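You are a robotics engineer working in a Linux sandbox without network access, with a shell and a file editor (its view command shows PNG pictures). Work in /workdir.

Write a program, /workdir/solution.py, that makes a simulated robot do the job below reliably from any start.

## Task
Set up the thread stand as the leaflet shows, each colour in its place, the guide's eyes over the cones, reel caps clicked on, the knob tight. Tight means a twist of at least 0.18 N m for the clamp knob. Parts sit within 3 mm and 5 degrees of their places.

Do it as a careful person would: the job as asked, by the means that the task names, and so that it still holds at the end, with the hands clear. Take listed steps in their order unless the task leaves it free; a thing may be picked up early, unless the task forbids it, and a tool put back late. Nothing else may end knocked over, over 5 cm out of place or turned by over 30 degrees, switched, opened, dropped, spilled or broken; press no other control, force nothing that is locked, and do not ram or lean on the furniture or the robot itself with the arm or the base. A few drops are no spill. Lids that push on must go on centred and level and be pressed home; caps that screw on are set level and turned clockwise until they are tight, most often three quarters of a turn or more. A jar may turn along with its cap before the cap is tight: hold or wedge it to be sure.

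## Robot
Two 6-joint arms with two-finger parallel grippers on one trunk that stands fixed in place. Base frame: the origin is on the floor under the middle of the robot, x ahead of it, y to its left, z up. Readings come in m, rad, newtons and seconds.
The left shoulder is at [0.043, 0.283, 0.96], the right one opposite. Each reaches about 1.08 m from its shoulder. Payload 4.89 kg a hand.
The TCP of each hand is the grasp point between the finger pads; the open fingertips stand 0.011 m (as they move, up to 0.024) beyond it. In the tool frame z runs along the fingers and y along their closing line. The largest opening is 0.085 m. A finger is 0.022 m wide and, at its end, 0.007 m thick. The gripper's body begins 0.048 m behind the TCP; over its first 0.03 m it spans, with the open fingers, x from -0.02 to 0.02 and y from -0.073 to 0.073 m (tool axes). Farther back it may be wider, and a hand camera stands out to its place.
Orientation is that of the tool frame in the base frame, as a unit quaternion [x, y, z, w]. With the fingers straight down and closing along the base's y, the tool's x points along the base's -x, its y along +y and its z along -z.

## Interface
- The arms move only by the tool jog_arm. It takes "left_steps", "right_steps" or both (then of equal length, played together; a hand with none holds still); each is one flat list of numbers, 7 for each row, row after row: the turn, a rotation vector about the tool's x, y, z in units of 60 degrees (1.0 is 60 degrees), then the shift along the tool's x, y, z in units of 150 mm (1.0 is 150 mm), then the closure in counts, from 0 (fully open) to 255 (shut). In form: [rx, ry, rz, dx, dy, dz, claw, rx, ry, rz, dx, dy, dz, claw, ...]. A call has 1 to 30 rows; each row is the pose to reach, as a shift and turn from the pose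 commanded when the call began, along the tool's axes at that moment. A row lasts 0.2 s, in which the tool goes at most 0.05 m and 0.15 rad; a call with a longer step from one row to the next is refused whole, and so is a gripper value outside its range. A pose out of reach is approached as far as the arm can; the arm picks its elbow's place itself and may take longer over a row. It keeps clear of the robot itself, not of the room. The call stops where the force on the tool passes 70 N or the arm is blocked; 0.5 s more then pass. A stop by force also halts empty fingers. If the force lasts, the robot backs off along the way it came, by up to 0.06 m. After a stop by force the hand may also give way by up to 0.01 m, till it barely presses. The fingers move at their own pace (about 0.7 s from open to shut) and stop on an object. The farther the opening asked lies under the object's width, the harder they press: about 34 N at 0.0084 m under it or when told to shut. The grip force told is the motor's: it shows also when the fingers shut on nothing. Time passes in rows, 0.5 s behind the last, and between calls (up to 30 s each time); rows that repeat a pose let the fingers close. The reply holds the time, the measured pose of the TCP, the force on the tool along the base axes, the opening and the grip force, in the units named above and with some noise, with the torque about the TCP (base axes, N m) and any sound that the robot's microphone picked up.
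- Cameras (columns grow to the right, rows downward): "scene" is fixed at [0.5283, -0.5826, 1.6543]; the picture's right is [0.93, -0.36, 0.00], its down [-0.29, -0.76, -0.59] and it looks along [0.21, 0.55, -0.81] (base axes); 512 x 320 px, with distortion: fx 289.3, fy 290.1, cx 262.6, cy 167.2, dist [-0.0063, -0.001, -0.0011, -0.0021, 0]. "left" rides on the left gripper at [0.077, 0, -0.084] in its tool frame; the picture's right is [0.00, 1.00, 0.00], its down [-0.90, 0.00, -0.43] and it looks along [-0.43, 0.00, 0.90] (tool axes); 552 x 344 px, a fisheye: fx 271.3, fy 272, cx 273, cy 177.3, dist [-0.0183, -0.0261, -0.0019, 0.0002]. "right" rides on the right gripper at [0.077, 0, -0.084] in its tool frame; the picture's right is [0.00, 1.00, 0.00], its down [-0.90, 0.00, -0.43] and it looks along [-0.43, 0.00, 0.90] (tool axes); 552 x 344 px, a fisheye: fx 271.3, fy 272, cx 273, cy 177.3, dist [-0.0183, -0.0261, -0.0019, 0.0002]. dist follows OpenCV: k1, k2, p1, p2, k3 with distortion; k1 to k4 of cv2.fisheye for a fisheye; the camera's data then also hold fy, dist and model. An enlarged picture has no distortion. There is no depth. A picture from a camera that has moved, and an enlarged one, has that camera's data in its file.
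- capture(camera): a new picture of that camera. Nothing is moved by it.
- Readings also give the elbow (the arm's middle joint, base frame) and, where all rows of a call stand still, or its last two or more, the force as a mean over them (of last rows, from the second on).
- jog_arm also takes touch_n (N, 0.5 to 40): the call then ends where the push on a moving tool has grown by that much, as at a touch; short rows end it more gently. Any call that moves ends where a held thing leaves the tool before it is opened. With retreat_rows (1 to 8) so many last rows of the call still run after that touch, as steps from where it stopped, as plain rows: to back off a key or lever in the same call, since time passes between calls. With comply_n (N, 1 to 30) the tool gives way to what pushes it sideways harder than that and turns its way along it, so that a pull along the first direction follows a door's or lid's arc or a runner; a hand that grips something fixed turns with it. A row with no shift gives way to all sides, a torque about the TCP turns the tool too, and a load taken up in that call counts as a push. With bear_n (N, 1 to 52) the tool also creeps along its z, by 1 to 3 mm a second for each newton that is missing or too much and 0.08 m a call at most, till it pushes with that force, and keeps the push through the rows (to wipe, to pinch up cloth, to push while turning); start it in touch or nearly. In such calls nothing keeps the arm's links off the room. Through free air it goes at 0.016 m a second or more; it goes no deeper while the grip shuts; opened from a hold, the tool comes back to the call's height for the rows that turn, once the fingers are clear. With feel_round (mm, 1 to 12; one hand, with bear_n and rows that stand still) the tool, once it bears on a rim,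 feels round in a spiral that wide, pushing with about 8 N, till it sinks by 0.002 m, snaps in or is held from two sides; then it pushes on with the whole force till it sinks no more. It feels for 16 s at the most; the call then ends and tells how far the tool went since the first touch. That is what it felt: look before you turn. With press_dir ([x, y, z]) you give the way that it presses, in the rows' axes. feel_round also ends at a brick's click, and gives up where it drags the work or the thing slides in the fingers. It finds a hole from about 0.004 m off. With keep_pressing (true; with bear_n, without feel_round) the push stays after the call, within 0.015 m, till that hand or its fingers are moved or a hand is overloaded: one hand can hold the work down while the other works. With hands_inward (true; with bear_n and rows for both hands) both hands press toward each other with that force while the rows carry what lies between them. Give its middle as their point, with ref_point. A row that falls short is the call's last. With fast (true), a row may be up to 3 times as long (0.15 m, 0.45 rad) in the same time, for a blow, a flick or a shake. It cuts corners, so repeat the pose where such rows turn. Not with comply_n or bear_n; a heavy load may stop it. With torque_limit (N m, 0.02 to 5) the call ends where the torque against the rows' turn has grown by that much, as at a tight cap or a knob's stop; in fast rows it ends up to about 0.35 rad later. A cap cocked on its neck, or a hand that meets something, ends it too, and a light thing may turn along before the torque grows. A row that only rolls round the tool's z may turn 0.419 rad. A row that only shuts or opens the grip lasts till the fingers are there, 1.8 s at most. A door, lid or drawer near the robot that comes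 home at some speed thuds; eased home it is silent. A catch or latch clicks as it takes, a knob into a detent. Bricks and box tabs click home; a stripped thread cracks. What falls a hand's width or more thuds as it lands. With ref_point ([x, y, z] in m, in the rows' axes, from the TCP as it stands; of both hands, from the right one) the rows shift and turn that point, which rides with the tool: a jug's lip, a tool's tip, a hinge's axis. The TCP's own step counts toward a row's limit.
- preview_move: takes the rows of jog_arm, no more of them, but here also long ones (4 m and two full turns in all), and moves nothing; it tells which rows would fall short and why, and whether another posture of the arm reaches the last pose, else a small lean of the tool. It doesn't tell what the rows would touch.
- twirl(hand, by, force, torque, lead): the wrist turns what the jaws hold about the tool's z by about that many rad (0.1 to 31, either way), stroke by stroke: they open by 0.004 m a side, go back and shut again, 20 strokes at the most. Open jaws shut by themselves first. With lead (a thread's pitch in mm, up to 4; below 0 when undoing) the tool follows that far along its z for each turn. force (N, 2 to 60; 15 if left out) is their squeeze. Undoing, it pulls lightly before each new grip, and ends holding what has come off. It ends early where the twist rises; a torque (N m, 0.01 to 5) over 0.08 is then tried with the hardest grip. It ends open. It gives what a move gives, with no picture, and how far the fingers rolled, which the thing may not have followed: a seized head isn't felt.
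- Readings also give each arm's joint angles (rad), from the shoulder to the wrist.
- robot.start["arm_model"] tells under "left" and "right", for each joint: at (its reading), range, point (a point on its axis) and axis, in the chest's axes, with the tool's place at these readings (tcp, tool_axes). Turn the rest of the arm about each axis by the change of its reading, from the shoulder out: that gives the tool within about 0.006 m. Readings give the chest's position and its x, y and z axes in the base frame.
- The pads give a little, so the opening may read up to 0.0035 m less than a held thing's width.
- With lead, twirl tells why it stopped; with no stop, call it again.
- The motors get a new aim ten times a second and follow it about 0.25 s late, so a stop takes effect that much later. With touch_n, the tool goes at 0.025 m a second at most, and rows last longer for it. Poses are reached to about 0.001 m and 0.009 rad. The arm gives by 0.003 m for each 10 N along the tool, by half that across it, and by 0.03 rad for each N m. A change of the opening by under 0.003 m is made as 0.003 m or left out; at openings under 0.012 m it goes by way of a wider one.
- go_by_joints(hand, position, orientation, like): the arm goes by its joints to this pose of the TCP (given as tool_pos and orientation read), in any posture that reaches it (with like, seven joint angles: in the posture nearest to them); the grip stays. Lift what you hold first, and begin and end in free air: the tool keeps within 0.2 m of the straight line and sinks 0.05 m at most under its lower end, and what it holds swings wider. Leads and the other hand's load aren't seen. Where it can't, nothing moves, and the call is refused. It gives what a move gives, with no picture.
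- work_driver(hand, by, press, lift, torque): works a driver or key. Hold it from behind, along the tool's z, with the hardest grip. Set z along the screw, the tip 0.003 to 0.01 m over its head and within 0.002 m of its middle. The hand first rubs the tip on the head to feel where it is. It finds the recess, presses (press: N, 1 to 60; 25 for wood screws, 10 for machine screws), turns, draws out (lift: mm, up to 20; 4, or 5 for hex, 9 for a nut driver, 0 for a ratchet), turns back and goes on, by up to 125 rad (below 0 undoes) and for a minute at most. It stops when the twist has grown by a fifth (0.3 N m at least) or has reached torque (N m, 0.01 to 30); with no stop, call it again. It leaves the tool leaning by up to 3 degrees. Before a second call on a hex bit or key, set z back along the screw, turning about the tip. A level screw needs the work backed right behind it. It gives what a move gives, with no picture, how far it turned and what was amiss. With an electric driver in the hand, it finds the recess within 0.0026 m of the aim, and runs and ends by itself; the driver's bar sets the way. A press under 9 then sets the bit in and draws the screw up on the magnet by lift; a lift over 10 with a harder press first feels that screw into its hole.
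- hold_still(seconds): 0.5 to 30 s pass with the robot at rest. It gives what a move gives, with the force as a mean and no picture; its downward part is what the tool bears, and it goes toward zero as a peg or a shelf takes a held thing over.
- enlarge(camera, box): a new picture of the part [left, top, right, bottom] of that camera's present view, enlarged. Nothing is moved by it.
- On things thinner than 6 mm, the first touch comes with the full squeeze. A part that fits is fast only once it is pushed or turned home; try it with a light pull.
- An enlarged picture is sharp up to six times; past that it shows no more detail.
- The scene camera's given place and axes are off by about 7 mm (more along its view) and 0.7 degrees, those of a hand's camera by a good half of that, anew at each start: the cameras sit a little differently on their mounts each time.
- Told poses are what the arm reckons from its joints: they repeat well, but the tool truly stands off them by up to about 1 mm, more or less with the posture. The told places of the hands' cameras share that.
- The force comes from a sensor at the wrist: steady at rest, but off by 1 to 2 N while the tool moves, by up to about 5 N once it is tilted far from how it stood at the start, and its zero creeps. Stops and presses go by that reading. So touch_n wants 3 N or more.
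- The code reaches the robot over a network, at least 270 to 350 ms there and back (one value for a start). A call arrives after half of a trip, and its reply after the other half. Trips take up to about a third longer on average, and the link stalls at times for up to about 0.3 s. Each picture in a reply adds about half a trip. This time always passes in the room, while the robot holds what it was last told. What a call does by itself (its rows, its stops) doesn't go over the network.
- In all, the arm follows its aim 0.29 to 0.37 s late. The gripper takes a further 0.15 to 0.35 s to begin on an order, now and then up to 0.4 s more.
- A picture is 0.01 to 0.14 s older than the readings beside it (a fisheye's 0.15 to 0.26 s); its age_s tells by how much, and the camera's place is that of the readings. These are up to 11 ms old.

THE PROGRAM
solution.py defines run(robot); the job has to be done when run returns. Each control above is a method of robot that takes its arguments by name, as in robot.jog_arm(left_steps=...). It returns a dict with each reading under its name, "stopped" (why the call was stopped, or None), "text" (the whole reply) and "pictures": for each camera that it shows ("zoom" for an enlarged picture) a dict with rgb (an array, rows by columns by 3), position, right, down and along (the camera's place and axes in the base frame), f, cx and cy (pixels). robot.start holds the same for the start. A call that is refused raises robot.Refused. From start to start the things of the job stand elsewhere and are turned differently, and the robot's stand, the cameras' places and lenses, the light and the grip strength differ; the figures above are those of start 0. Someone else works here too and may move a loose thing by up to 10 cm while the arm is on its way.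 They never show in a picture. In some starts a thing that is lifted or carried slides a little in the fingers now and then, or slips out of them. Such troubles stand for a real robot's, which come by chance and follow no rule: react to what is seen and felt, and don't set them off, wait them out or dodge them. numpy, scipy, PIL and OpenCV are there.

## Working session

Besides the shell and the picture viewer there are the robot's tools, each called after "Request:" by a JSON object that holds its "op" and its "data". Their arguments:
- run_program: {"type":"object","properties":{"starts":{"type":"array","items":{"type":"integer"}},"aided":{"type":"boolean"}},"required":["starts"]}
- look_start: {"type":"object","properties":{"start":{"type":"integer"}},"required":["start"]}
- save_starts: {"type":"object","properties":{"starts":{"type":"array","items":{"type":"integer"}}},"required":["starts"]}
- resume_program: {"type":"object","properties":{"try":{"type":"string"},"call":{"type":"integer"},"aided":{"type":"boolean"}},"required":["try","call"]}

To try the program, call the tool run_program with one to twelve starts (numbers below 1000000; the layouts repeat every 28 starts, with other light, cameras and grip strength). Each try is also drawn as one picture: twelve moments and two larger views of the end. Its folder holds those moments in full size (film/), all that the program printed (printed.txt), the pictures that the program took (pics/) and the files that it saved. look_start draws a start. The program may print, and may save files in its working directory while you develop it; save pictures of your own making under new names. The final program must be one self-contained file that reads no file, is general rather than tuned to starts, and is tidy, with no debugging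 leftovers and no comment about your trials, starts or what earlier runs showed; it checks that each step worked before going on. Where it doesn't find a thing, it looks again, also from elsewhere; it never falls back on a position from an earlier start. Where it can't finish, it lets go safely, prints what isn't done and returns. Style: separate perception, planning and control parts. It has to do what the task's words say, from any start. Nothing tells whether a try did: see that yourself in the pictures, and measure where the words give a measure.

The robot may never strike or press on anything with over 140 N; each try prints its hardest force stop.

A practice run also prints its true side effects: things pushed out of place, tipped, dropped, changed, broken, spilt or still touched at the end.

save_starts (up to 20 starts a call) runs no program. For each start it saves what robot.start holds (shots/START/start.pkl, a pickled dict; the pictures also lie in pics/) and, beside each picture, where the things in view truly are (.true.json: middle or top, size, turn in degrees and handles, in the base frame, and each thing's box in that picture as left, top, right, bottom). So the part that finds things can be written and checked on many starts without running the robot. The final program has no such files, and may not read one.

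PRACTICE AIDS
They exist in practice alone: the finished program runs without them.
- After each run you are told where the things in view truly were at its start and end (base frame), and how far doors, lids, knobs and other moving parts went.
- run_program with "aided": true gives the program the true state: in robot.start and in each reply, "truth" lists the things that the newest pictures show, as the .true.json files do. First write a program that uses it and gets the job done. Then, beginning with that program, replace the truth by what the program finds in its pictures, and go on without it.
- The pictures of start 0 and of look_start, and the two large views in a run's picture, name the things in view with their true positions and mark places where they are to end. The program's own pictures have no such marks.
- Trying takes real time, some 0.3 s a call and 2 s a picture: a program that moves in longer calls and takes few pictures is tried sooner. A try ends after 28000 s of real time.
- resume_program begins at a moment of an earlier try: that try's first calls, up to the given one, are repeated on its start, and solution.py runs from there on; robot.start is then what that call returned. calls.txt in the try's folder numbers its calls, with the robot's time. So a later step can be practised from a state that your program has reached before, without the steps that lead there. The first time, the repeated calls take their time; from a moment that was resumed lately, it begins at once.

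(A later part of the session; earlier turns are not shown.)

```bash
cd /workdir; sed -n 95,395p dev/a_geometry.py; cat dev/off.py; cat tmp/t80.py
```

```text
def azimuth_of(tool):
    return np.arctan2(-tool.R[0, 1], tool.R[1, 1])


def line(start, end, spacing=0.003):
    """Sample points along a straight edge, with its direction at each."""
    start, end = np.array(start, float), np.array(end, float)
    count = int(np.clip(np.linalg.norm(end - start) / spacing, 3, 24))
    share = (np.arange(count) + 1.0) / (count + 1)
    return start + share[:, None] * (end - start), np.tile(unit(end - start), (count, 1))


def circle(centre, radius):
    """Sample points round a level circle, with its direction at each."""
    count = int(np.clip(radius / 0.0004, 12, 40))
    angle = (np.arange(count) + 0.5) * 2 * np.pi / count
    c, s = np.cos(angle), np.sin(angle)
    return centre + radius * np.c_[c, s, 0 * c], np.c_[-s, c, 0 * c]


def box_distance(excess):
    """Signed distance from the excesses over a box's half sizes (last axis)."""
    return np.linalg.norm(np.maximum(excess, 0), axis=-1) + np.minimum(excess.max(axis=-1), 0)


class Round:
    """A frustum along z. `seen` names the edges that show: (f)oot, (w)alls, (t)op, the rims' (o)utline.

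    `bores` are the radii and heights of the mouths of its holes.
    """

    def __init__(self, radii, heights, seen="", at=(0, 0), bores=()):
        self.radii = np.broadcast_to(np.array(radii, float), 2)
        self.heights = np.array(heights, float)
        self.seen, self.at, self.bores = seen, np.array(at, float), bores

    def distance(self, points):
        z = points[..., 2]
        radial = np.hypot(points[..., 0] - self.at[0], points[..., 1] - self.at[1])
        radial = radial - np.interp(z, self.heights, self.radii)
        axial = np.maximum(self.heights[0] - z, z - self.heights[1])
        outside = np.hypot(np.maximum(radial, 0), np.maximum(axial, 0))
        return outside + np.minimum(np.maximum(radial, axial), 0)

    def edges(self, eye, toppled=False):
        foot, top = (np.append(self.at, z) for z in self.heights)
        slope = np.diff(self.radii)[0] / np.diff(self.heights)[0]
        seen = "ow" if toppled else self.seen
        for key, centre, radius, up in zip("ft", (foot, top), self.radii, (-1, 1)):
            points, directions = circle(centre, radius)
            if key in seen:
                yield points, directions
            elif "o" in seen:
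                wall_shows = ((eye - points) * (unit(points - centre) - slope * UP)).sum(axis=1) > 0
                outline = wall_shows != (up * (eye[2] - centre[2]) > 0)
                yield points[outline], directions[outline]
        for radius, height in self.bores:
            yield circle(np.append(self.at, height), radius)
        sight = eye - foot
        cosine = (self.radii[0] + slope * sight[2]) / max(np.hypot(*sight[:2]), 1e-9)
        if "w" in seen and abs(cosine) < 0.98:
            for side in (1, -1):
                angle = np.arctan2(sight[1], sight[0]) + side * np.arccos(cosine)
                outward = np.array([np.cos(angle), np.sin(angle), 0])
                yield line(foot + self.radii[0] * outward, top + self.radii[1] * outward)

    def skin(self):
        count = int(np.diff(self.heights)[0] / 0.012) + 2
        rings = [circle(np.append(self.at, z), r)[0][::2] for z, r in
                 zip(np.linspace(*self.heights, count), np.linspace(*self.radii, count))]
        return np.vstack(rings)


class Dome(Round):
    """A spheroid with its middle and its top at these heights; its outline shows."""

    def __init__(self, radius, heights):
        super().__init__((radius, 0.45 * radius), heights)
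        self.centre = np.array([0, 0, heights[0]])
        self.axes = np.array([radius, radius, heights[1] - heights[0]])

    def distance(self, points):
        return (np.linalg.norm((points - self.centre) / self.axes, axis=-1) - 1) * self.axes[2]

    def edges(self, eye, toppled=False):
        sight = (eye - self.centre) / self.axes
        level = unit(np.cross(UP, sight) + [1e-9, 0, 0])
        upward = np.cross(unit(sight), level)
        angle = np.arange(40)[:, None] * 9 * DEG
        rim = np.sqrt(1 - 1 / (sight @ sight)) * (np.cos(angle) * level + np.sin(angle) * upward)
        points = self.axes * (sight / (sight @ sight) + rim)
        shown = points[:, 2] > -0.003
        yield self.centre + points[shown], unit(self.axes * (np.cos(angle) * upward - np.sin(angle) * level))[shown]


class Brick:
    """A box, given by its spans. `seen` names the edges that show: (f)oot, (w)alls, (t)op."""

    def __init__(self, x, y, z, seen="", hole=None):
        spans = np.sort(np.array([x, y, z], float), axis=1)
        self.centre, self.half = spans.mean(axis=1), np.diff(spans, axis=1)[:, 0] / 2
        self.seen, self.hole = seen, hole

    def distance(self, points):
        return box_distance(np.abs(points - self.centre) - self.half)

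    def corners(self, margin=0.0):
        return self.centre + (self.half + margin) * np.array(list(itertools.product((-1, 1), repeat=3)))

    def edges(self, eye, toppled=False):
        ring = np.array([[1, 1], [-1, 1], [-1, -1], [1, -1]])

        def loop(half, level):
            return self.centre + np.c_[ring * half, np.full(4, level * self.half[2])]

        foot, top = loop(self.half[:2], -1), loop(self.half[:2], 1)
        loops = [rim for rim, key in ((foot, "f"), (top, "t")) if key in self.seen]
        if self.hole:
            loops.append(loop(np.array(self.hole) / 2, 1))
        for rim in loops:
            for i in range(4):
                yield line(rim[i - 1], rim[i], 0.002)
        if "w" in self.seen:
            for i in range(4):
                yield line(foot[i], top[i])

    def skin(self):
        counts = np.minimum(np.ceil(2 * self.half / 0.007).astype(int) + 1, 22)
        grid = np.array(list(itertools.product(*(np.linspace(-1, 1, n) for n in counts))))
        on_side = np.abs(grid[:, :2]).max(axis=1) > 0.999
        return self.centre + self.half * grid[on_side | (grid[:, 2] > 0.999)]


class Slab(Brick):
    """A plate with round corners and eased edges; only its outline shows."""

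    def __init__(self, half_x, half_y, height, corner, ease):
        super().__init__((-half_x, half_x), (-half_y, half_y), (0, height))
        self.corner, self.ease = corner, ease
        inner = self.half[:2] - corner
        rim, outward = [], []
        for axis, sign in itertools.product((0, 1), (1, -1)):
            normal = sign * np.eye(2)[axis]
            for along in np.linspace(-1, 1, int(np.clip(inner[1 - axis] / 0.004, 3, 28))):
                rim.append(normal * self.half[:2] + along * (inner * np.eye(2)[1 - axis]))
                outward.append(normal)
        if corner > 0.008:
            for angle in np.arange(11.25, 360, 22.5) * DEG:
                normal = np.array([np.cos(angle), np.sin(angle)])
                rim.append(np.sign(normal) * inner + corner * normal)
                outward.append(normal)
        self.rim, self.outward = np.array(rim), np.array(outward)

    def distance(self, points):
        excess = np.abs(points - self.centre) - self.half
        flat = box_distance(excess[..., :2] + self.corner) - self.corner
        return box_distance(np.stack([flat, excess[..., 2]], axis=-1) + self.ease) - self.ease

    def edges(self, eye, toppled=False):
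        top = 2 * self.half[2]
        facing = ((eye[:2] - self.rim) * self.outward).sum(axis=1)
        normal = unit(np.c_[np.full(len(facing), eye[2] - top), -facing])
        level = np.where(facing < 0, top - self.ease, self.ease) + self.ease * normal[:, 1]
        flat = self.rim + self.outward * (self.ease * (normal[:, 0] - 1))[:, None]
        yield np.c_[flat, level], np.c_[-self.outward[:, 1], self.outward[:, 0], 0 * level]


def both(half):
    return (-half, half)


# The kit. Each part's frame lies in the middle of its foot, z up. The base's y points to its socket.
CONE_COLOURS, REEL_COLOURS = ("red", "yellow", "blue"), ("green", "purple")
PLATE_TOP = 0.014
CONE_PINS = [(x, 0.008) for x in (-0.09, 0.0, 0.09)]
REEL_PINS = [(x, -0.052) for x in (-0.1, -0.045)]
CONE_PIN_TOP, REEL_PIN_TOP = 0.084, 0.079
SOCKET, SOCKET_TOP = (0.0, 0.058), 0.0416
RING, RING_TOP = (0.085, -0.05), 0.021
MAST_SHOULDER, TENON_TOP, MAST_LENGTH = 0.180, 0.1922, 0.205
HOLDER_FLANGE, REEL_TOP, GUIDE_TOP = 0.004, 0.055, 0.014
MAST_IN_BLOCK, BLOCK_TOP = 0.006, 0.032
LEAFLET_SIZE, LEAFLET_LEAN = (0.42, 0.3), 30 * DEG

CONE = [Round(0.0275, (0, 0.004)), Round(0.024, (0.004, 0.0107)), Round((0.0287, 0.0213), (0.0107, 0.092), "fw"),
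        Round((0.0213, 0.018), (0.092, 0.095)), Round(0.0121, (0.095, 0.1107), "fwt")]
REEL = [Round(0.01494, (0, 0.0045), "o", bores=[(0.0029, 0.0014)]), Round(0.0139, (0.0055, 0.0505), "fw"),
        Round(0.01496, (0.0505, 0.0547), "o", bores=[(0.0029, 0.0536)])]
SHAPES = {
    "base": [Slab(0.14, 0.078, PLATE_TOP + 0.001, 0.0207, 0.0038),
             Brick(both(0.014), SOCKET[1] + np.array(both(0.011)), (PLATE_TOP, SOCKET_TOP),
                   hole=(0.0162, 0.0102)),
             Round(0.0245, (PLATE_TOP, RING_TOP - 0.0005), at=RING, bores=[(0.0205, 0.02)])]
            + [Round(0.0027, (PLATE_TOP, CONE_PIN_TOP - 0.002), "t", at) for at in CONE_PINS]
            + [Round(0.0021, (PLATE_TOP, REEL_PIN_TOP - 0.001), "t", at) for at in REEL_PINS],
    "block": [Slab(0.04, 0.035, BLOCK_TOP, 0.004, 0.002)],
    "mast": [Brick(both(0.008), both(0.005), (0, MAST_SHOULDER - 0.001), "fwt"),
             Brick(both(0.0057), both(0.0035), (MAST_SHOULDER, TENON_TOP), "wt"),
             Round(0.003, (TENON_TOP, MAST_LENGTH - 0.001), "w"), Round(0.002, (MAST_LENGTH, 0.2055), "t")],
    "holder": [Round(0.0279, (0, 0.0038), "o", bores=[(0.0032, 0.001)]), Round((0.0179, 0.0115), (0.0038, 0.036)),
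               Round(0.011, (0.036, 0.0485), "w"), Round(0.0101, (0.0485, 0.0497), "t", bores=[(0.0033, 0.0485)])],
    **{f"{colour} cone": CONE for colour in CONE_COLOURS},
    **{f"{colour} reel": REEL for colour in REEL_COLOURS},
    "cap": [Round(0.0138, (0.0002, 0.0028), "o", bores=[(0.0022, 0.0002)]), Round((0.0125, 0.0073), (0.0028, 0.0042)),
            Round(0.0073, (0.0042, 0.0149), "t")],
    "cushion": [Round(0.0203, (-0.0005, 0.02), "f"), Round(0.0186, (0.02, 0.0209), "t"), Dome(0.019, (0.0236, 0.037))],
    "guide": [Slab(0.1049, 0.00905, GUIDE_TOP + 0.0004, 0.003, 0.003),
              Brick(both(0.007), both(0.005), (0.013, GUIDE_TOP - 0.0002), hole=(0.0112, 0.0072))]
             + [Brick(x + np.array(both(0.001)), (-0.044, -0.009), (0.006, 0.008)) for x, _ in CONE_PINS]
             + [Round(0.006, (0.0061, 0.0071), "t", (x, -0.05)) for x, _ in CONE_PINS],
    "knob": [Round(0.0084, (0, 0.0135), "fw", bores=[(0.003, 0)]), Round(0.014, (0.0135, 0.0236), "fwt")],
    "leaflet": [Brick(both(LEAFLET_SIZE[0] / 2), (0, LEAFLET_SIZE[1]), (-0.003, 0), "t")],
}
# The tilts (degrees) at which a part that has fallen over comes to rest.
RESTING_TILTS = {"mast": (90,), "holder": (111,), "cushion": (90, 180), "cap": (117, 180), "knob": (67, 90, 180),
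                 **{f"{colour} cone": (96,) for colour in CONE_COLOURS},
                 **{f"{colour} reel": (90,) for colour in REEL_COLOURS}}
SKINS = {kind: np.vstack([solid.skin() for solid in solids]) for kind, solids in SHAPES.items()}
BOUNDS = {kind: Brick(*zip(skin.min(axis=0) - 0.001, skin.max(axis=0) + 0.001))
          for kind, skin in SKINS.items()}


@dataclass(eq=False)
class Thing:
    kind: str
    pose: Pose

    def distance(self, points, within=0.05):
        """Signed distance of points to the thing; exact only up to `within`."""
        local = self.pose.local(points)
        distance = BOUNDS[self.kind].distance(local)
        near = distance < within
        if near.any():
            distance[near] = np.min([s.distance(local[near]) for s in SHAPES[self.kind]], axis=0)
        return distance

    def edges(self, eye):
        """Points and directions, in the thing's frame, of the edges that may show from `eye`."""
        eye = self.pose.local(eye)
        points, directions = zip(*(e for solid in SHAPES[self.kind] for e in solid.edges(eye, self.toppled)))
        return np.vstack(points), np.vstack(directions)

    def skin(self):
        return self.pose.apply(SKINS[self.kind])

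    @property
    def toppled(self):
        return self.kind != "leaflet" and self.pose.tilt > 20 * DEG

    @property
    def middle(self):
        return self.pose.apply(BOUNDS[self.kind].centre)


def resting(kind, axes, point, over, floor):
    """The pose of a part that is turned so and lies on the floor, with that point of it over a place."""
    return Pose([*(over[:2] - (axes @ point)[:2]), floor - (SKINS[kind] @ axes[2]).min()], axes)


# The hand, in the tool frame.
WIDEST = 0.085
PAD_HALF_WIDTH = 0.011
CAMERA_PLACE = np.array([0.077, 0.0, -0.084])


def fingertip(opening):
    """How far the fingertips stand beyond the TCP."""
    return np.interp(opening, [0, 0.028, 0.043, 0.057, 0.07, 0.085],
                     [0.0245, 0.0243, 0.0228, 0.0203, 0.0168, 0.011])


def squared(held):
    """The pose, in the tool frame, of a bar that the pads have turned about its axis till they lie flat on it."""
    x, y, _ = held.R[1]
    return held * Pose(R=yaw_turn(wrap(np.arctan2(y, x), np.pi / 2)))


def finger_bricks(opening):
    tip, gap = fingertip(opening), opening / 2
    knuckle = np.interp(opening, [0, 0.03, WIDEST], [0.063, 0.068, 0.076])
    bricks = []
    for side in (1, -1):
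        for half_x, y, z in ((PAD_HALF_WIDTH, (gap, gap + 0.007), (tip - 0.007, tip)),
                             (PAD_HALF_WIDTH, (gap, gap + 0.014), (tip - 0.039, tip - 0.007)),
                             (0.016, (gap + 0.001, gap + 0.032), (tip - 0.058, tip - 0.039)),
                             (0.019, (0.02, (gap + 0.032 + knuckle) / 2 + 0.003), (-0.06, tip - 0.058)),
                             (0.019, (0.03, knuckle), (-0.095, -0.048))):
            bricks.append(Brick(both(half_x), side * np.array(y), z))
    return bricks


# Edges of an open fingertip that stand out against the background; the other finger mirrors them.
FINGER_EDGES = [((-0.0107, 0.0427, -0.022), (-0.0107, 0.0427, 0.003)),
                ((-0.005, 0.0427, 0.0117), (0.006, 0.0427, 0.0117)),
                ((0.0104, 0.0435, 0.0095), (0.0104, 0.0485, 0.0095))]
PALM = Brick(both(0.02), both(0.044), (-0.105, -0.048))
HAND_BODY = [PALM,
             Brick((-0.056, -0.02), both(0.019), (-0.124, -0.084)),
             Brick((0.063, 0.102), both(0.016), (-0.118, -0.078)),
             Brick((0.03, 0.07), both(0.007), (-0.128, -0.1))]
"""offline helpers"""
import sys,glob,json,re,time,pickle
sys.path.insert(0,'/workdir/tmp')
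from truth import truth
for f in sorted(glob.glob('/workdir/dev/[a-e]_*.py')): exec(compile(open(f).read(),f,'exec'))
np.set_printoptions(precision=4,suppress=True,linewidth=170)
CAM_R=np.array([[0,1,0],[-0.9029,0,-0.4299],[-0.4299,0,0.9029]]).T
def load(f,mount=None,opening=0.085):
    j=json.load(open(f[:-4]+'.json')); j['rgb']=cv2.imread(f)[:,:,::-1]
    v=View(j,None,opening,np.zeros(6) if mount is None else mount); v.tool=v.told*Pose(CAMERA_PLACE,CAM_R).inverse(); v.name=f
    return v
NAMES={'thread stand base':'base','cone holder':'holder','red overlock cone':'red cone','yellow overlock cone':'yellow cone','blue overlock cone':'blue cone','green cotton reel':'green reel','purple cotton reel':'purple reel','pin cushion':'cushion','guide mast':'mast','thread guide':'guide','reel cap':'cap','clamp knob':'knob'}
def true_things(s):
    out=[]
    for t in truth(s%28):
        if t['name'] not in NAMES: continue
        k=NAMES[t['name']]; P=Pose([*t['centre'][:2],t['foot_top_z'][0]],yaw_turn(t['yaw']*DEG))
        if k=='guide': P=P*Pose([0,0.0235,0])
        out.append(Thing(k,P))
        if k=='mast': out.append(Thing('block',P.raised(-0.006)))
    return out
def draw(view,things,others=None,scale=2,crop=None):
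    im=(view.rgb[:,:,::-1]*255).astype(np.uint8).copy()
    im[view.open_to_view()<0.5,0]=90
    im=cv2.resize(im,None,fx=scale,fy=scale,interpolation=cv2.INTER_CUBIC)
    for t in things:
        e=EdgeSet.of_thing(view,t,[o for o in (others if others is not None else things) if o is not t])
        if not len(e): continue
        e.match(t.pose,2.5); ok=(e.found>0.5)&(np.abs(e.misfit(t.pose))<1.5)
        for u,o in zip(e.projected(t.pose)[0],ok):
            cv2.circle(im,tuple(np.round(((u+0.5)*scale-0.5)*8).astype(int)),int(5*scale),(0,255,0) if o else (0,0,255),-1,cv2.LINE_AA,3)
    return im
def sheet(ims,cols,f='/workdir/tmp/g.png'):
    ims=list(ims)
    while len(ims)%cols: ims.append(ims[0]*0)
    cv2.imwrite(f,np.vstack([np.hstack(ims[i:i+cols]) for i in range(0,len(ims),cols)]))
def survey_views(d):
    F=sorted(glob.glob(d+'/pics/*zoom.png')); m={h:np.zeros(6) for h in HANDS}
    return [load(f,m['right' if i in(1,3) else 'left']) for i,f in enumerate(F)],m

def calviews(d):
    s=int(d.split('start')[1]); vs,m=survey_views(d); M,p,R=pickle.load(open(f'/workdir/tmp/cal{s}.pkl','rb'))
    for h in HANDS: m[h][:]=M[h]
    return s,vs
def layout(s):
    T=true_things(s); L=pickle.load(open('/workdir/tmp/leaflets.pkl','rb'))
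    T.append(Thing('leaflet',Pose(*L[s]) if s in L else Pose([1.04,0.03,0.742],yaw_turn(-np.pi/2)@turn([np.pi/3,0,0]))))
    return T
def runviews(d):
    F=sorted(glob.glob(d+'/pics/*zoom.png')); V=pickle.load(open(d+'/views.pkl','rb')); out=[]
    F=F[len(F)-len(V):] if len(F)>len(V) else F
    for f,r in zip(F,V):
        v=load(f,r['mount'].copy(),r['opening']); v.tool=Pose(*r['tool']); v.hand=r['hand']
        v.things=[Thing(k,Pose(p,R)) for k,p,R in r['things']]
        v.held=r['held'] and Thing(r['held'][0],Pose(*r['held'][1:])); out.append(v)
    return out
def note(*a): pass
def say(*a): pass
import sys; sys.path.insert(0,'/workdir/dev')
from off import *
V=runviews(sys.argv[1]); idx=[int(a) for a in sys.argv[2:]]
sheet([cv2.resize(draw(V[i],[],scale=1),(480,480)) for i in idx],3)
```

```bash
cd /workdir; cat dev/d_control.py; cat dev/x_debug.py dev/x_exp17.py; ls runs | tail -12; ls runs/039_start17
```

```text
# ======================================================================================
# Control
# ======================================================================================

WIDE, MEDIUM = (103, 0, 443, 340), (143, 0, 403, 260)  # parts of a hand camera's picture


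class Arm:
    """One arm with its gripper and camera. Rows count from the commanded pose, so that is kept track of."""

    def __init__(self, robot, hand):
        self.robot, self.hand = robot, hand
        self.reply = robot.start
        self.aim = self.tool
        self.claw = 0
        self.mount = np.zeros(6)
        self.held = None

    def reading(self, name):
        return np.array(self.reply[f"{self.hand}_{name}"], float)

    @property
    def tool(self):
        return Pose(self.reading("tool_pos"), Rotation.from_quat(self.reading("orientation")).as_matrix())

    @property
    def opening(self):
        return float(self.reading("opening"))

    @property
    def load(self):
        """The held thing where it is now."""
        return Thing(self.held.kind, self.tool * self.held.pose)

    @property
    def body(self):
        return Body(self.hand, max(self.opening, WIDEST * (1 - self.claw / 255)), self.held)

    def set_opening(self, opening):
        """Takes effect with the next rows."""
        self.claw = float(np.clip(255 * (1 - opening / WIDEST), 0, 255))

    def rows(self, poses):
        steps = []
        for pose in poses:
            step = self.aim.inverse() * pose
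            steps += [*turn_vector(step.R) / (60 * DEG), *step.p / 0.15, self.claw]
        return {f"{self.hand}_steps": [float(value) for value in steps]}

    def take_reply(self, reply, asked, free):
        """Notes a reply. In free air the aim is drawn toward the measured pose, so that it cannot drift."""
        self.reply = reply
        error = asked.inverse() * self.tool
        astray = np.linalg.norm(error.p) > 0.002 or np.linalg.norm(turn_vector(error.R)) > 0.015
        share = 1.0 if reply["stopped"] or (free and astray) else 0.15 * free
        self.aim = asked * Pose(share * error.p, turn(share * turn_vector(error.R)))

    def follow(self, poses, free=True, **options):
        """Goes through the poses, a row each; tells why the arm stopped, if it did."""
        rows, last = [], self.aim
        for pose in poses:
            rows += glide(last, pose, 0.049)
            last = pose
        while rows:
            turned = [np.linalg.norm(turn_vector(self.aim.R.T @ row.R)) > 2.9 for row in rows[:28]]
            count = turned.index(True) if any(turned) else len(turned)
            part, rows = rows[:count], rows[count:]
            self.take_reply(self.robot.jog_arm(**self.rows(part), **options), part[-1], free)
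            note("  jog", self.hand, len(part), {k: v for k, v in options.items() if k != "press_dir"}, (self.reply["stopped"] or "")[:110], "t", self.reply.get("t"), "p", self.tool.p, "off", 1000 * (self.tool.p - part[-1].p), "F", self.reading("contact_force"), "M", self.reading("moment"), "open %.4f" % self.opening, [l for l in self.reply["text"].splitlines() if l.startswith("heard")])  # DEV
            if self.reply["stopped"]:
                return self.reply["stopped"]
        return None

    def move(self, poses):
        """Goes along a way through free air and comes to rest."""
        stopped = self.follow(poses + poses[-1:])
        if stopped:
            raise Setback(f"the {self.hand} arm was stopped: {stopped}")

    def grip(self, opening):
        """Opens or shuts the fingers where the hand stands."""
        self.set_opening(opening)
        self.follow([self.aim], free=False)

    def feel_along(self, poses, force):
        """Goes along a straight way till something is touched; tells whether it was."""
        start, way = self.aim, poses[-1].p - self.aim.p
        if not self.follow(poses, free=False, touch_n=force):
            return False
        if "measured" not in self.reply["stopped"]:
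            self.aim = Pose(start.p + way * (way @ (self.tool.p - start.p)) / (way @ way), self.aim.R)
        return True

    def approach(self, goal):
        """Goes straight to the goal, where nothing should be in the way."""
        if self.feel_along(glide(self.aim, goal, 0.005), 4.5):
            raise Setback(f"the {self.hand} hand touched something on its way")

    def bear_down(self, force, spiral):
        """Pushes down with that force and feels round for the way in."""
        down = [float(value) for value in self.aim.R.T @ -UP]
        self.follow([self.aim] * 4, free=False, bear_n=force, feel_round=spiral, press_dir=down)
        self.aim = self.tool

    def swing(self, axis, angle, pace, **options):
        """Turns the hand about an upright axis; tells why it stopped, if it did."""
        count = int(np.ceil(abs(angle) / pace))
        rows = [self.aim.nudged([0, 0, 0, 0, 0, angle * (i + 1) / count], Pose(axis)) for i in range(count)]
        return self.follow(rows, free=False, **options)

    def twist(self, axis):
        """The torque on the tool about an upright axis."""
        return self.reading("moment")[2] + np.cross(self.tool.p - axis, self.reading("contact_force"))[2]

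    def wrench(self, axis, angle, torque):
        """Shuts the fingers and turns by `angle` at most, in steps; tells whether `torque` was met at rest."""
        self.follow([self.aim] * 3, free=False)
        unloaded, way, left = self.twist(axis), np.sign(angle), abs(angle)
        self.grip(0)
        while True:
            met = way * (unloaded - self.twist(axis))
            note("wrench left %.1f met %.3f az %.1f" % (left / DEG, met, azimuth_of(self.tool) / DEG))  # DEV
            if met >= torque or left <= 0:
                return met >= torque
            step = min(np.clip(7 * (torque - met), 0.8, 2.0) * DEG, left)
            self.follow([self.aim.nudged([0, 0, 0, 0, 0, way * step], Pose(axis))] * 3, free=False)
            left -= step

    def rise(self, height, pace=0.015):
        self.move([within_reach(self.hand, pose) for pose in glide(self.aim, self.aim.raised(height), pace)])

    def heard(self, sound):
        return any(sound in line for line in self.reply["text"].splitlines() if line.startswith("heard"))

    def look(self, box=WIDE, past_load=False):
        picture = self.robot.enlarge(camera=self.hand, box=list(box))["pictures"]["zoom"]
        view = View(picture, self.tool, self.opening, self.mount, self.held if past_load else None)
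        keep_view(self, view)  # DEV
        return view


import pickle, time
np.set_printoptions(precision=4, suppress=True, linewidth=250)
LOG = open("log.txt", "w")
VIEWS = []
def note(*a):
    print(*a, file=LOG, flush=True)
def say(*a):
    note('SAY', *a)
def keep_view(arm, view):
    VIEWS.append(dict(hand=arm.hand, tool=(view.tool.p, view.tool.R), opening=view.opening, mount=arm.mount.copy(), told=view.told.p,
                      held=arm.held and (arm.held.kind, arm.held.pose.p, arm.held.pose.R),
                      things=[(t.kind, t.pose.p, t.pose.R) for t in JOB[0].things]))
    note("  view", len(VIEWS) - 1, "t", arm.reply.get("t"))
    pickle.dump(VIEWS, open("views.pkl", "wb"))
JOB = []
def mm(v): return np.round(1000 * np.asarray(v), 1)
def show(fit, ref):
    d = ref.inverse() * fit.pose
    return "sup %.2f n %d shift %s turn %s" % (fit.support, fit.count, mm(fit.pose.p - ref.p), np.round(turn_vector(fit.pose.R @ ref.R.T) / DEG, 1))


_follow, _take, _survey = Arm.follow, Job.take, Job.survey
DROP = {"kinds": None, "share": None, "rng": None}
KINDS = ["holder", "red cone", "blue cone", "green reel", "purple reel", "cap", "cushion", "knob"]
def survey(self):
    _survey(self)
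    rng = DROP["rng"] = np.random.default_rng(int(1e6 * abs(self.one("base").pose.p[0])))
    DROP["kinds"] = ["guide"] + [str(k) for k in rng.choice(KINDS, 2, replace=False)]
    print("will drop", DROP["kinds"])
def take(self, plan):
    _take(self, plan)
    if plan.part.kind in DROP["kinds"] and not plan.part.toppled:
        DROP["kinds"].remove(plan.part.kind)
        DROP["share"] = DROP["rng"].uniform(0.1, 0.95)
def follow(self, poses, free=True, **options):
    if self.held and DROP["share"] is not None and len(poses) > 5:
        share, DROP["share"] = DROP["share"], None
        cut = max(1, int(share * len(poses)))
        if cut > 20:
            _follow(self, poses[:cut - 10], free)
            poses, cut = poses[cut - 10:], 10
        steps = self.rows(poses[:cut])[f"{self.hand}_steps"]
        self.set_opening(self.opening + 0.012)
        rest = poses[cut:cut + 3]
        steps += self.rows(rest)[f"{self.hand}_steps"]
        try:
            self.take_reply(self.robot.jog_arm(**{f"{self.hand}_steps": steps}), rest[-1], True)
        except self.robot.Refused:
            pass
        say("DROP", self.held.kind, "share %.2f" % share, self.load.pose.p)
        _follow(self, [self.aim] * 3, False)
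        self.set_opening(0); _follow(self, [self.aim], False)
        return "dropped on purpose"
    return _follow(self, poses, free, **options)
Arm.follow, Job.take, Job.survey = follow, take, survey
038_start4
038_start6
038_start9
039_start1
039_start10
039_start12
039_start17
039_start23
039_start25
039_start26
039_start27
039_start7
calls.txt
film
film.png
log.txt
pics
printed.txt
solution.py
views.pkl
```

```bash
cd /workdir; python tmp/t80.py runs/039_start17 70 71 72 73 74 75; grep -n "SETBACK\|DROP\|examined" runs/039_start17/log.txt | tail -20
```

```text
191:SAY DROP red cone share 0.35 [0.8507 0.1917 0.8748]
194:SETBACK the left arm was stopped: dropped on purpose
211:SAY    examined red cone sup 0.96 251 [0.8728 0.2569 0.7401] tilt 0
350:SAY DROP cap share 0.92 [0.7572 0.1053 0.8331]
353:SETBACK the right arm was stopped: dropped on purpose
449:SAY DROP guide share 0.53 [0.7903 0.009  0.9553]
452:SETBACK the right arm was stopped: dropped on purpose
468:SAY    examined guide sup 0.92 233 [0.7134 0.031  0.74  ] tilt 0
487:SETBACK there is no way to bring the guide to its place
516:SETBACK there is no way to bring the guide to its place
545:SETBACK there is no way to bring the guide to its place
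574:SETBACK there is no way to bring the guide to its place
603:SETBACK there is no way to bring the guide to its place
632:SETBACK there is no way to bring the guide to its place
661:SETBACK there is no way to bring the guide to its place
690:SETBACK there is no way to bring the guide to its place
```

View /workdir/tmp/g.png

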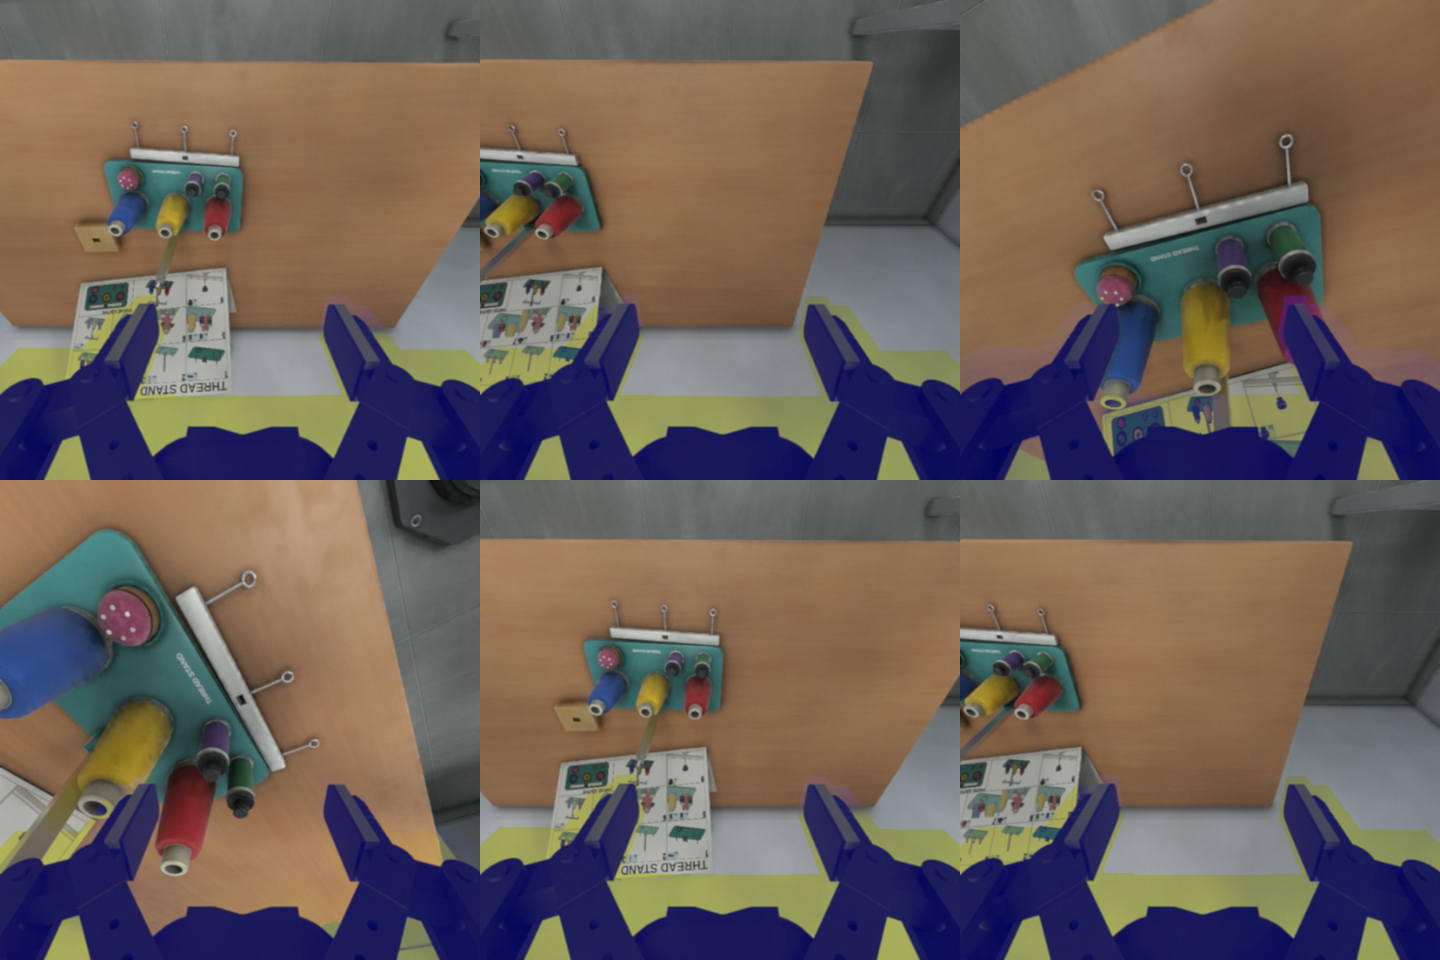

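```bash
cd /workdir; grep -n "SETBACK\|DROP\|examined\|view" runs/039_start27/log.txt | sed -n '/DROP guide/,$p' | head -40; python tmp/t80.py runs/039_start27 73 75 77 78 83 84; cp tmp/g.png tmp/g27.png; python tmp/t80.py runs/039_start23 66 67 68 70 72 74; cp tmp/g.png tmp/g23.png;  grep -n "SETBACK\|DROP\|examined" runs/039_start23/log.txt
```

```text
492:SAY DROP guide share 0.64 [ 0.8374 -0.013   1.0152]
495:SETBACK the left arm was stopped: dropped on purpose
498:  view 73 t 734.2
500:  view 74 t 738.0
503:  view 75 t 746.8
505:  view 76 t 750.7
508:  view 77 t 760.3
510:  view 78 t 764.9
512:SAY    examined guide sup 0.48 204 [0.705  0.0203 0.7516] tilt 20
531:  view 79 t 775.8
533:  view 80 t 780.9
536:  view 81 t 789.5
538:  view 82 t 794.6
541:  view 83 t 805.3
543:  view 84 t 810.0
545:SAY    examined guide sup 0.49 204 [0.7061 0.0203 0.7514] tilt 20
564:  view 85 t 822.2
566:  view 86 t 825.9
569:  view 87 t 833.7
571:  view 88 t 837.3
574:  view 89 t 847.3
576:  view 90 t 852.9
578:SAY    examined guide sup 0.47 207 [0.8272 0.0331 0.7745] tilt 13
580:  view 91 t 866.2
582:  view 92 t 870.9
584:SAY    examined guide sup 0.45 204 [0.7037 0.0202 0.7513] tilt 21
137:SETBACK something has been moved
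171:SETBACK something has been moved
272:SAY DROP blue cone share 0.25 [0.8628 0.1372 1.0143]
275:SETBACK the left arm was stopped: dropped on purpose
292:SAY    examined blue cone sup 0.98 252 [0.835  0.1452 0.74  ] tilt 0
439:SAY DROP cushion share 0.65 [ 0.7637 -0.1653  0.8507]
442:SETBACK the right arm was stopped: dropped on purpose
461:SAY    examined cushion sup 0.00 0 [1.242  0.25   0.7405] tilt 0
464:SAY    examined cushion sup 0.00 0 [ 1.242  -0.494   0.7405] tilt 0
```

View /workdir/tmp/g27.png

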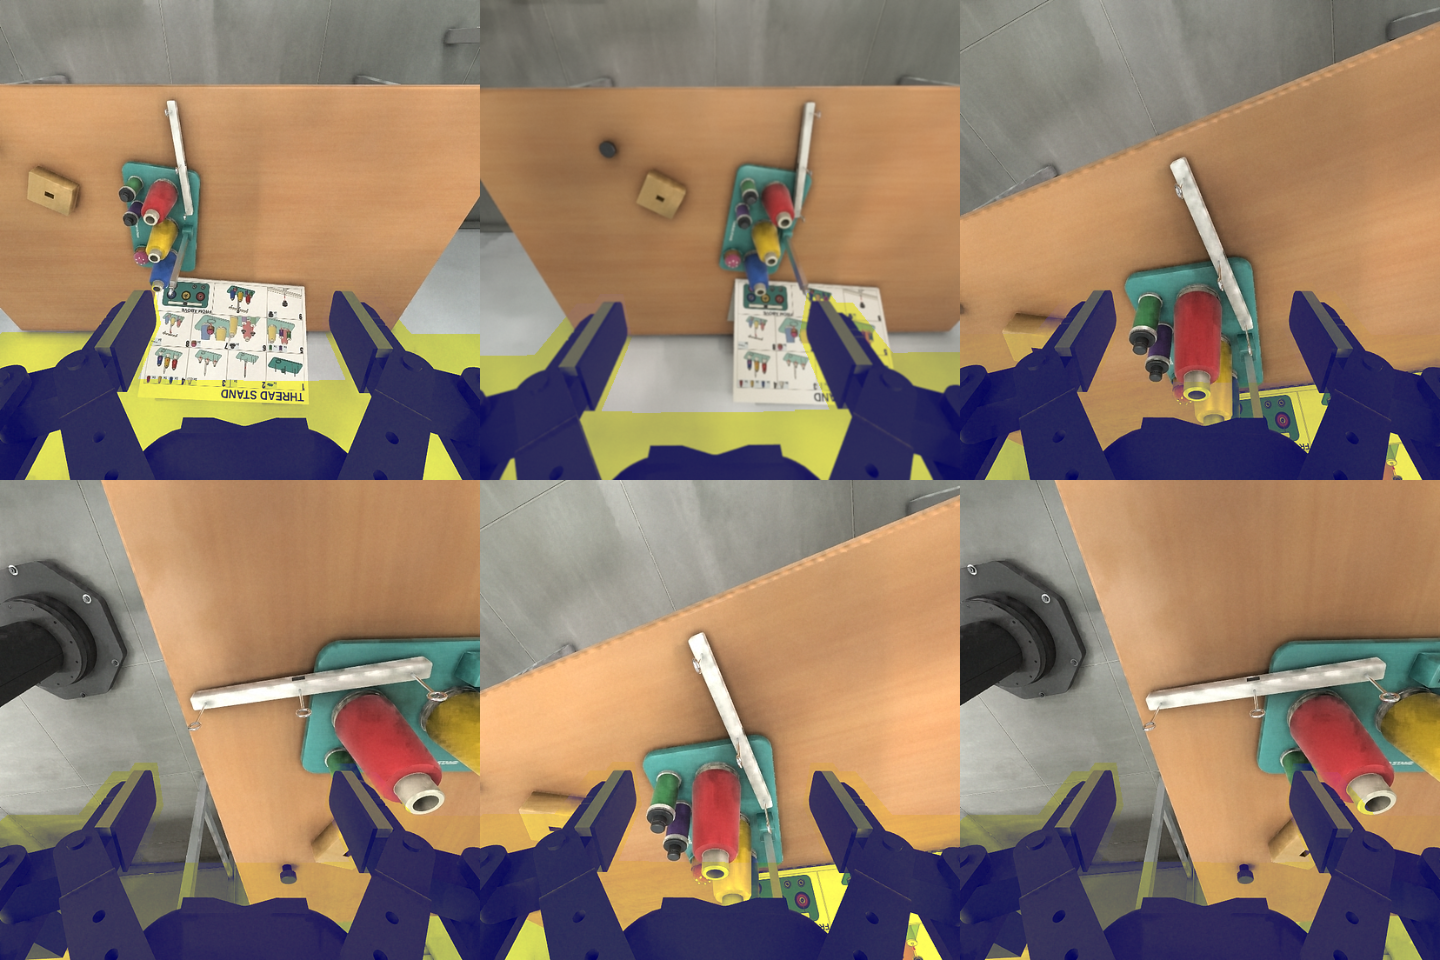

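View /workdir/tmp/g23.png

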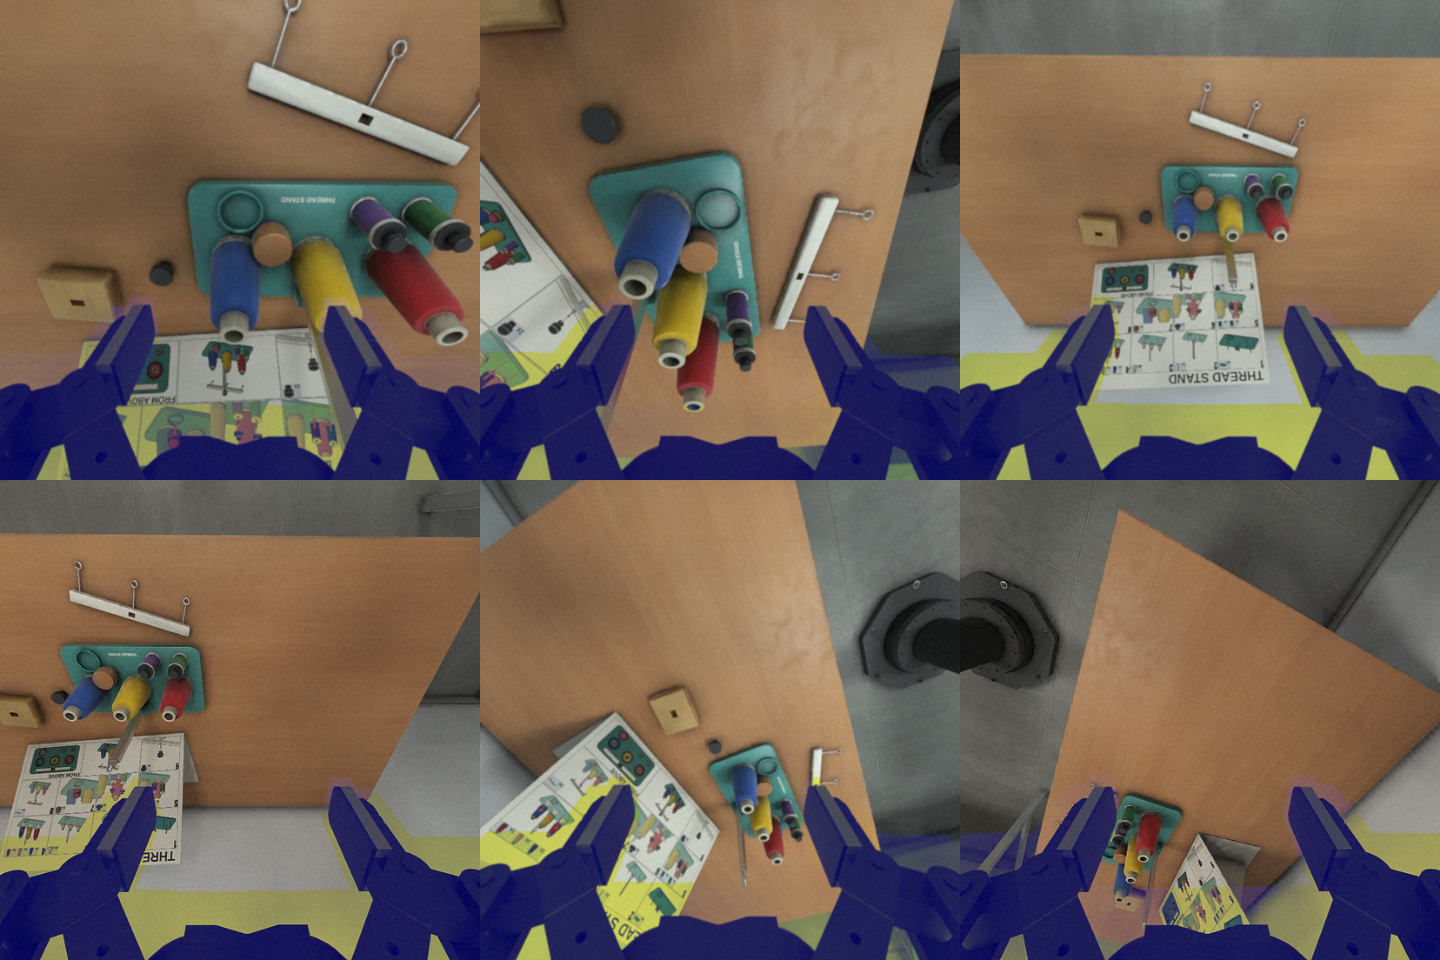

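```bash
cd /workdir; cp -r dev tmp/dev_1415; sed -n 1,95p dev/a_geometry.py; cat tmp/t83.py; cat tmp/t85.py
```

```text
"""Sets up the thread stand as its leaflet shows.

The file has five parts: geometry (shapes of the kit and of the hand), perception (pictures to
poses), planning (grasps and paths), control (arm moves and contacts) and the job itself.
Lengths are in metres, angles in radians.
"""
import itertools
from dataclasses import dataclass, replace

import cv2
import numpy as np
from scipy.spatial.transform import Rotation

DEG = np.pi / 180
UP = np.array([0.0, 0.0, 1.0])
HANDS = ("left", "right")
SIDE = {"left": 1, "right": -1}


class Setback(Exception):
    """A step did not work out; it may be tried again."""


class Failure(Exception):
    """The job cannot be finished."""


# ======================================================================================
# Geometry
# ======================================================================================

def turn(vector):
    return Rotation.from_rotvec(vector).as_matrix()


def turn_vector(matrix):
    return Rotation.from_matrix(matrix).as_rotvec()


def yaw_turn(angle):
    c, s = np.cos(angle), np.sin(angle)
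    return np.array([[c, -s, 0.0], [s, c, 0.0], [0.0, 0.0, 1.0]])


def wrap(angle, period=2 * np.pi):
    return (angle + period / 2) % period - period / 2


def unit(vectors):
    return vectors / np.maximum(np.linalg.norm(vectors, axis=-1, keepdims=True), 1e-12)


class Pose:
    """A place and an orientation; the columns of R are the frame's axes."""

    def __init__(self, p=(0, 0, 0), R=None):
        self.p = np.array(p, float)
        self.R = np.eye(3) if R is None else np.array(R, float)

    def __mul__(self, other):
        return Pose(self.p + self.R @ other.p, self.R @ other.R)

    def inverse(self):
        return Pose(-self.R.T @ self.p, self.R.T)

    def apply(self, points):
        return np.asarray(points) @ self.R.T + self.p

    def local(self, points):
        return (np.asarray(points) - self.p) @ self.R

    def shifted(self, shift):
        return Pose(self.p + shift, self.R)

    def raised(self, height):
        return Pose(self.p + height * UP, self.R)

    def nudged(self, change, frame):
        """Shifted by change[:3] along the frame's axes and turned by change[3:] about them."""
        return frame * Pose(change[:3], turn(change[3:])) * frame.inverse() * self

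    @property
    def yaw(self):
        return np.arctan2(self.R[1, 0], self.R[0, 0])

    @property
    def tilt(self):
        return np.arccos(np.clip(self.R[2, 2], -1, 1))


def tool_axes(azimuth, lean):
    """Fingers down, closing across `azimuth` and leaning toward it; the camera is on the other side."""
    return yaw_turn(azimuth) @ turn([0, -lean, 0]) @ np.diag([-1.0, 1.0, -1.0])


import sys; sys.path.insert(0,'/workdir/dev')
import off
from off import *
off.note=print
CASES=[('037_start0',(9,10,11,12),(7,8)),('037_start9',(9,10,11,12),(13,14)),('037_start9',(9,10,11,12),(25,26)),
 ('025_start10',(7,8,9,10),(7,8,9,10)),('034_start19',(12,13,14,15),(16,17)),('037_start15',(7,8,9,10),(11,12)),('037_start19',(9,10,11,12),(13,14)),('037_start19',(17,18),(17,18)),('025_start25',(7,8,9,10),()),('037_start15',(16,17),(16,17))]
out={}
for d,idx,close in CASES[int(sys.argv[1])::2]:
    V=runviews('runs/'+d); top=table_top(V[:4]); kind='mast'
    known=[t for t in V[max(idx+close)].things if t.kind!=kind]
    t0=time.time(); lost=V[6].tool.p
    m=re.search(r'DROP mast share \S+ \[(.*)\]',open('runs/'+d+'/log.txt').read())
    if m: lost=np.array(m.group(1).split(),float)+[0.04,-0.05,0]
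    S=find_standing_mast([V[i] for i in idx],known,lost); print(d,'standing',[(t.pose.p,t.pose.yaw/DEG) for t in S],'%.1f'%(time.time()-t0))
    if not close: continue
    b=traces('mast',[V[i] for i in idx],known,top,lost)[0]
    f=locate_fallen('mast',b,[V[i] for i in close],known); T=Thing('mast',f.pose)
    print(d,close,'sup %.2f'%f.support,f.count,'middle',T.middle,'axis',f.pose.R[:,2],'x up %.2f'%f.pose.R[2,0],'low %.4f'%T.skin()[:,2].min(),overlaps(T,known),'%.1f'%(time.time()-t0),flush=True)
    out[d,close]=([(t.kind,t.pose.p,t.pose.R) for t in known+[T]],top)
pickle.dump(out,open('tmp/masts%s.pkl'%sys.argv[1],'wb'))
import sys; sys.path.insert(0,'/workdir/dev')
import off
from off import *
off.note=print
CASES=[('038_start13',(7,8,9,10)),('038_start13',(11,12,13,14)),('038_start13',(15,16,17,18)),('025_start25',(7,8,9,10)),('037_start0',(9,10,11,12)),('037_start0',(13,14,15,16)),('037_start9',(9,10,11,12)),
 ('025_start10',(7,8,9,10)),('034_start19',(12,13,14,15)),('037_start15',(7,8,9,10)),('037_start19',(9,10,11,12)),('038_start4',(7,8,9,10)),('038_start21',(7,8,9,10)),('038_start3',(7,8,9,10))]
for d,idx in CASES[int(sys.argv[1])::2]:
    V=runviews('runs/'+d); kind='mast'
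    known=[t for t in V[max(idx)].things if t.kind!=kind]
    t0=time.time(); lost=V[6].tool.p
    m=re.search(r'DROP mast share \S+ \[(.*)\]',open('runs/'+d+'/log.txt').read())
    if m: lost=np.array(m.group(1).split(),float)+[0.04,-0.05,0]
    S=find_standing_mast([V[i] for i in idx],known,lost); print('   ->',d,[(t.middle,round(t.pose.yaw/DEG),round(t.pose.tilt/DEG)) for t in S],'%.1f'%(time.time()-t0))
```

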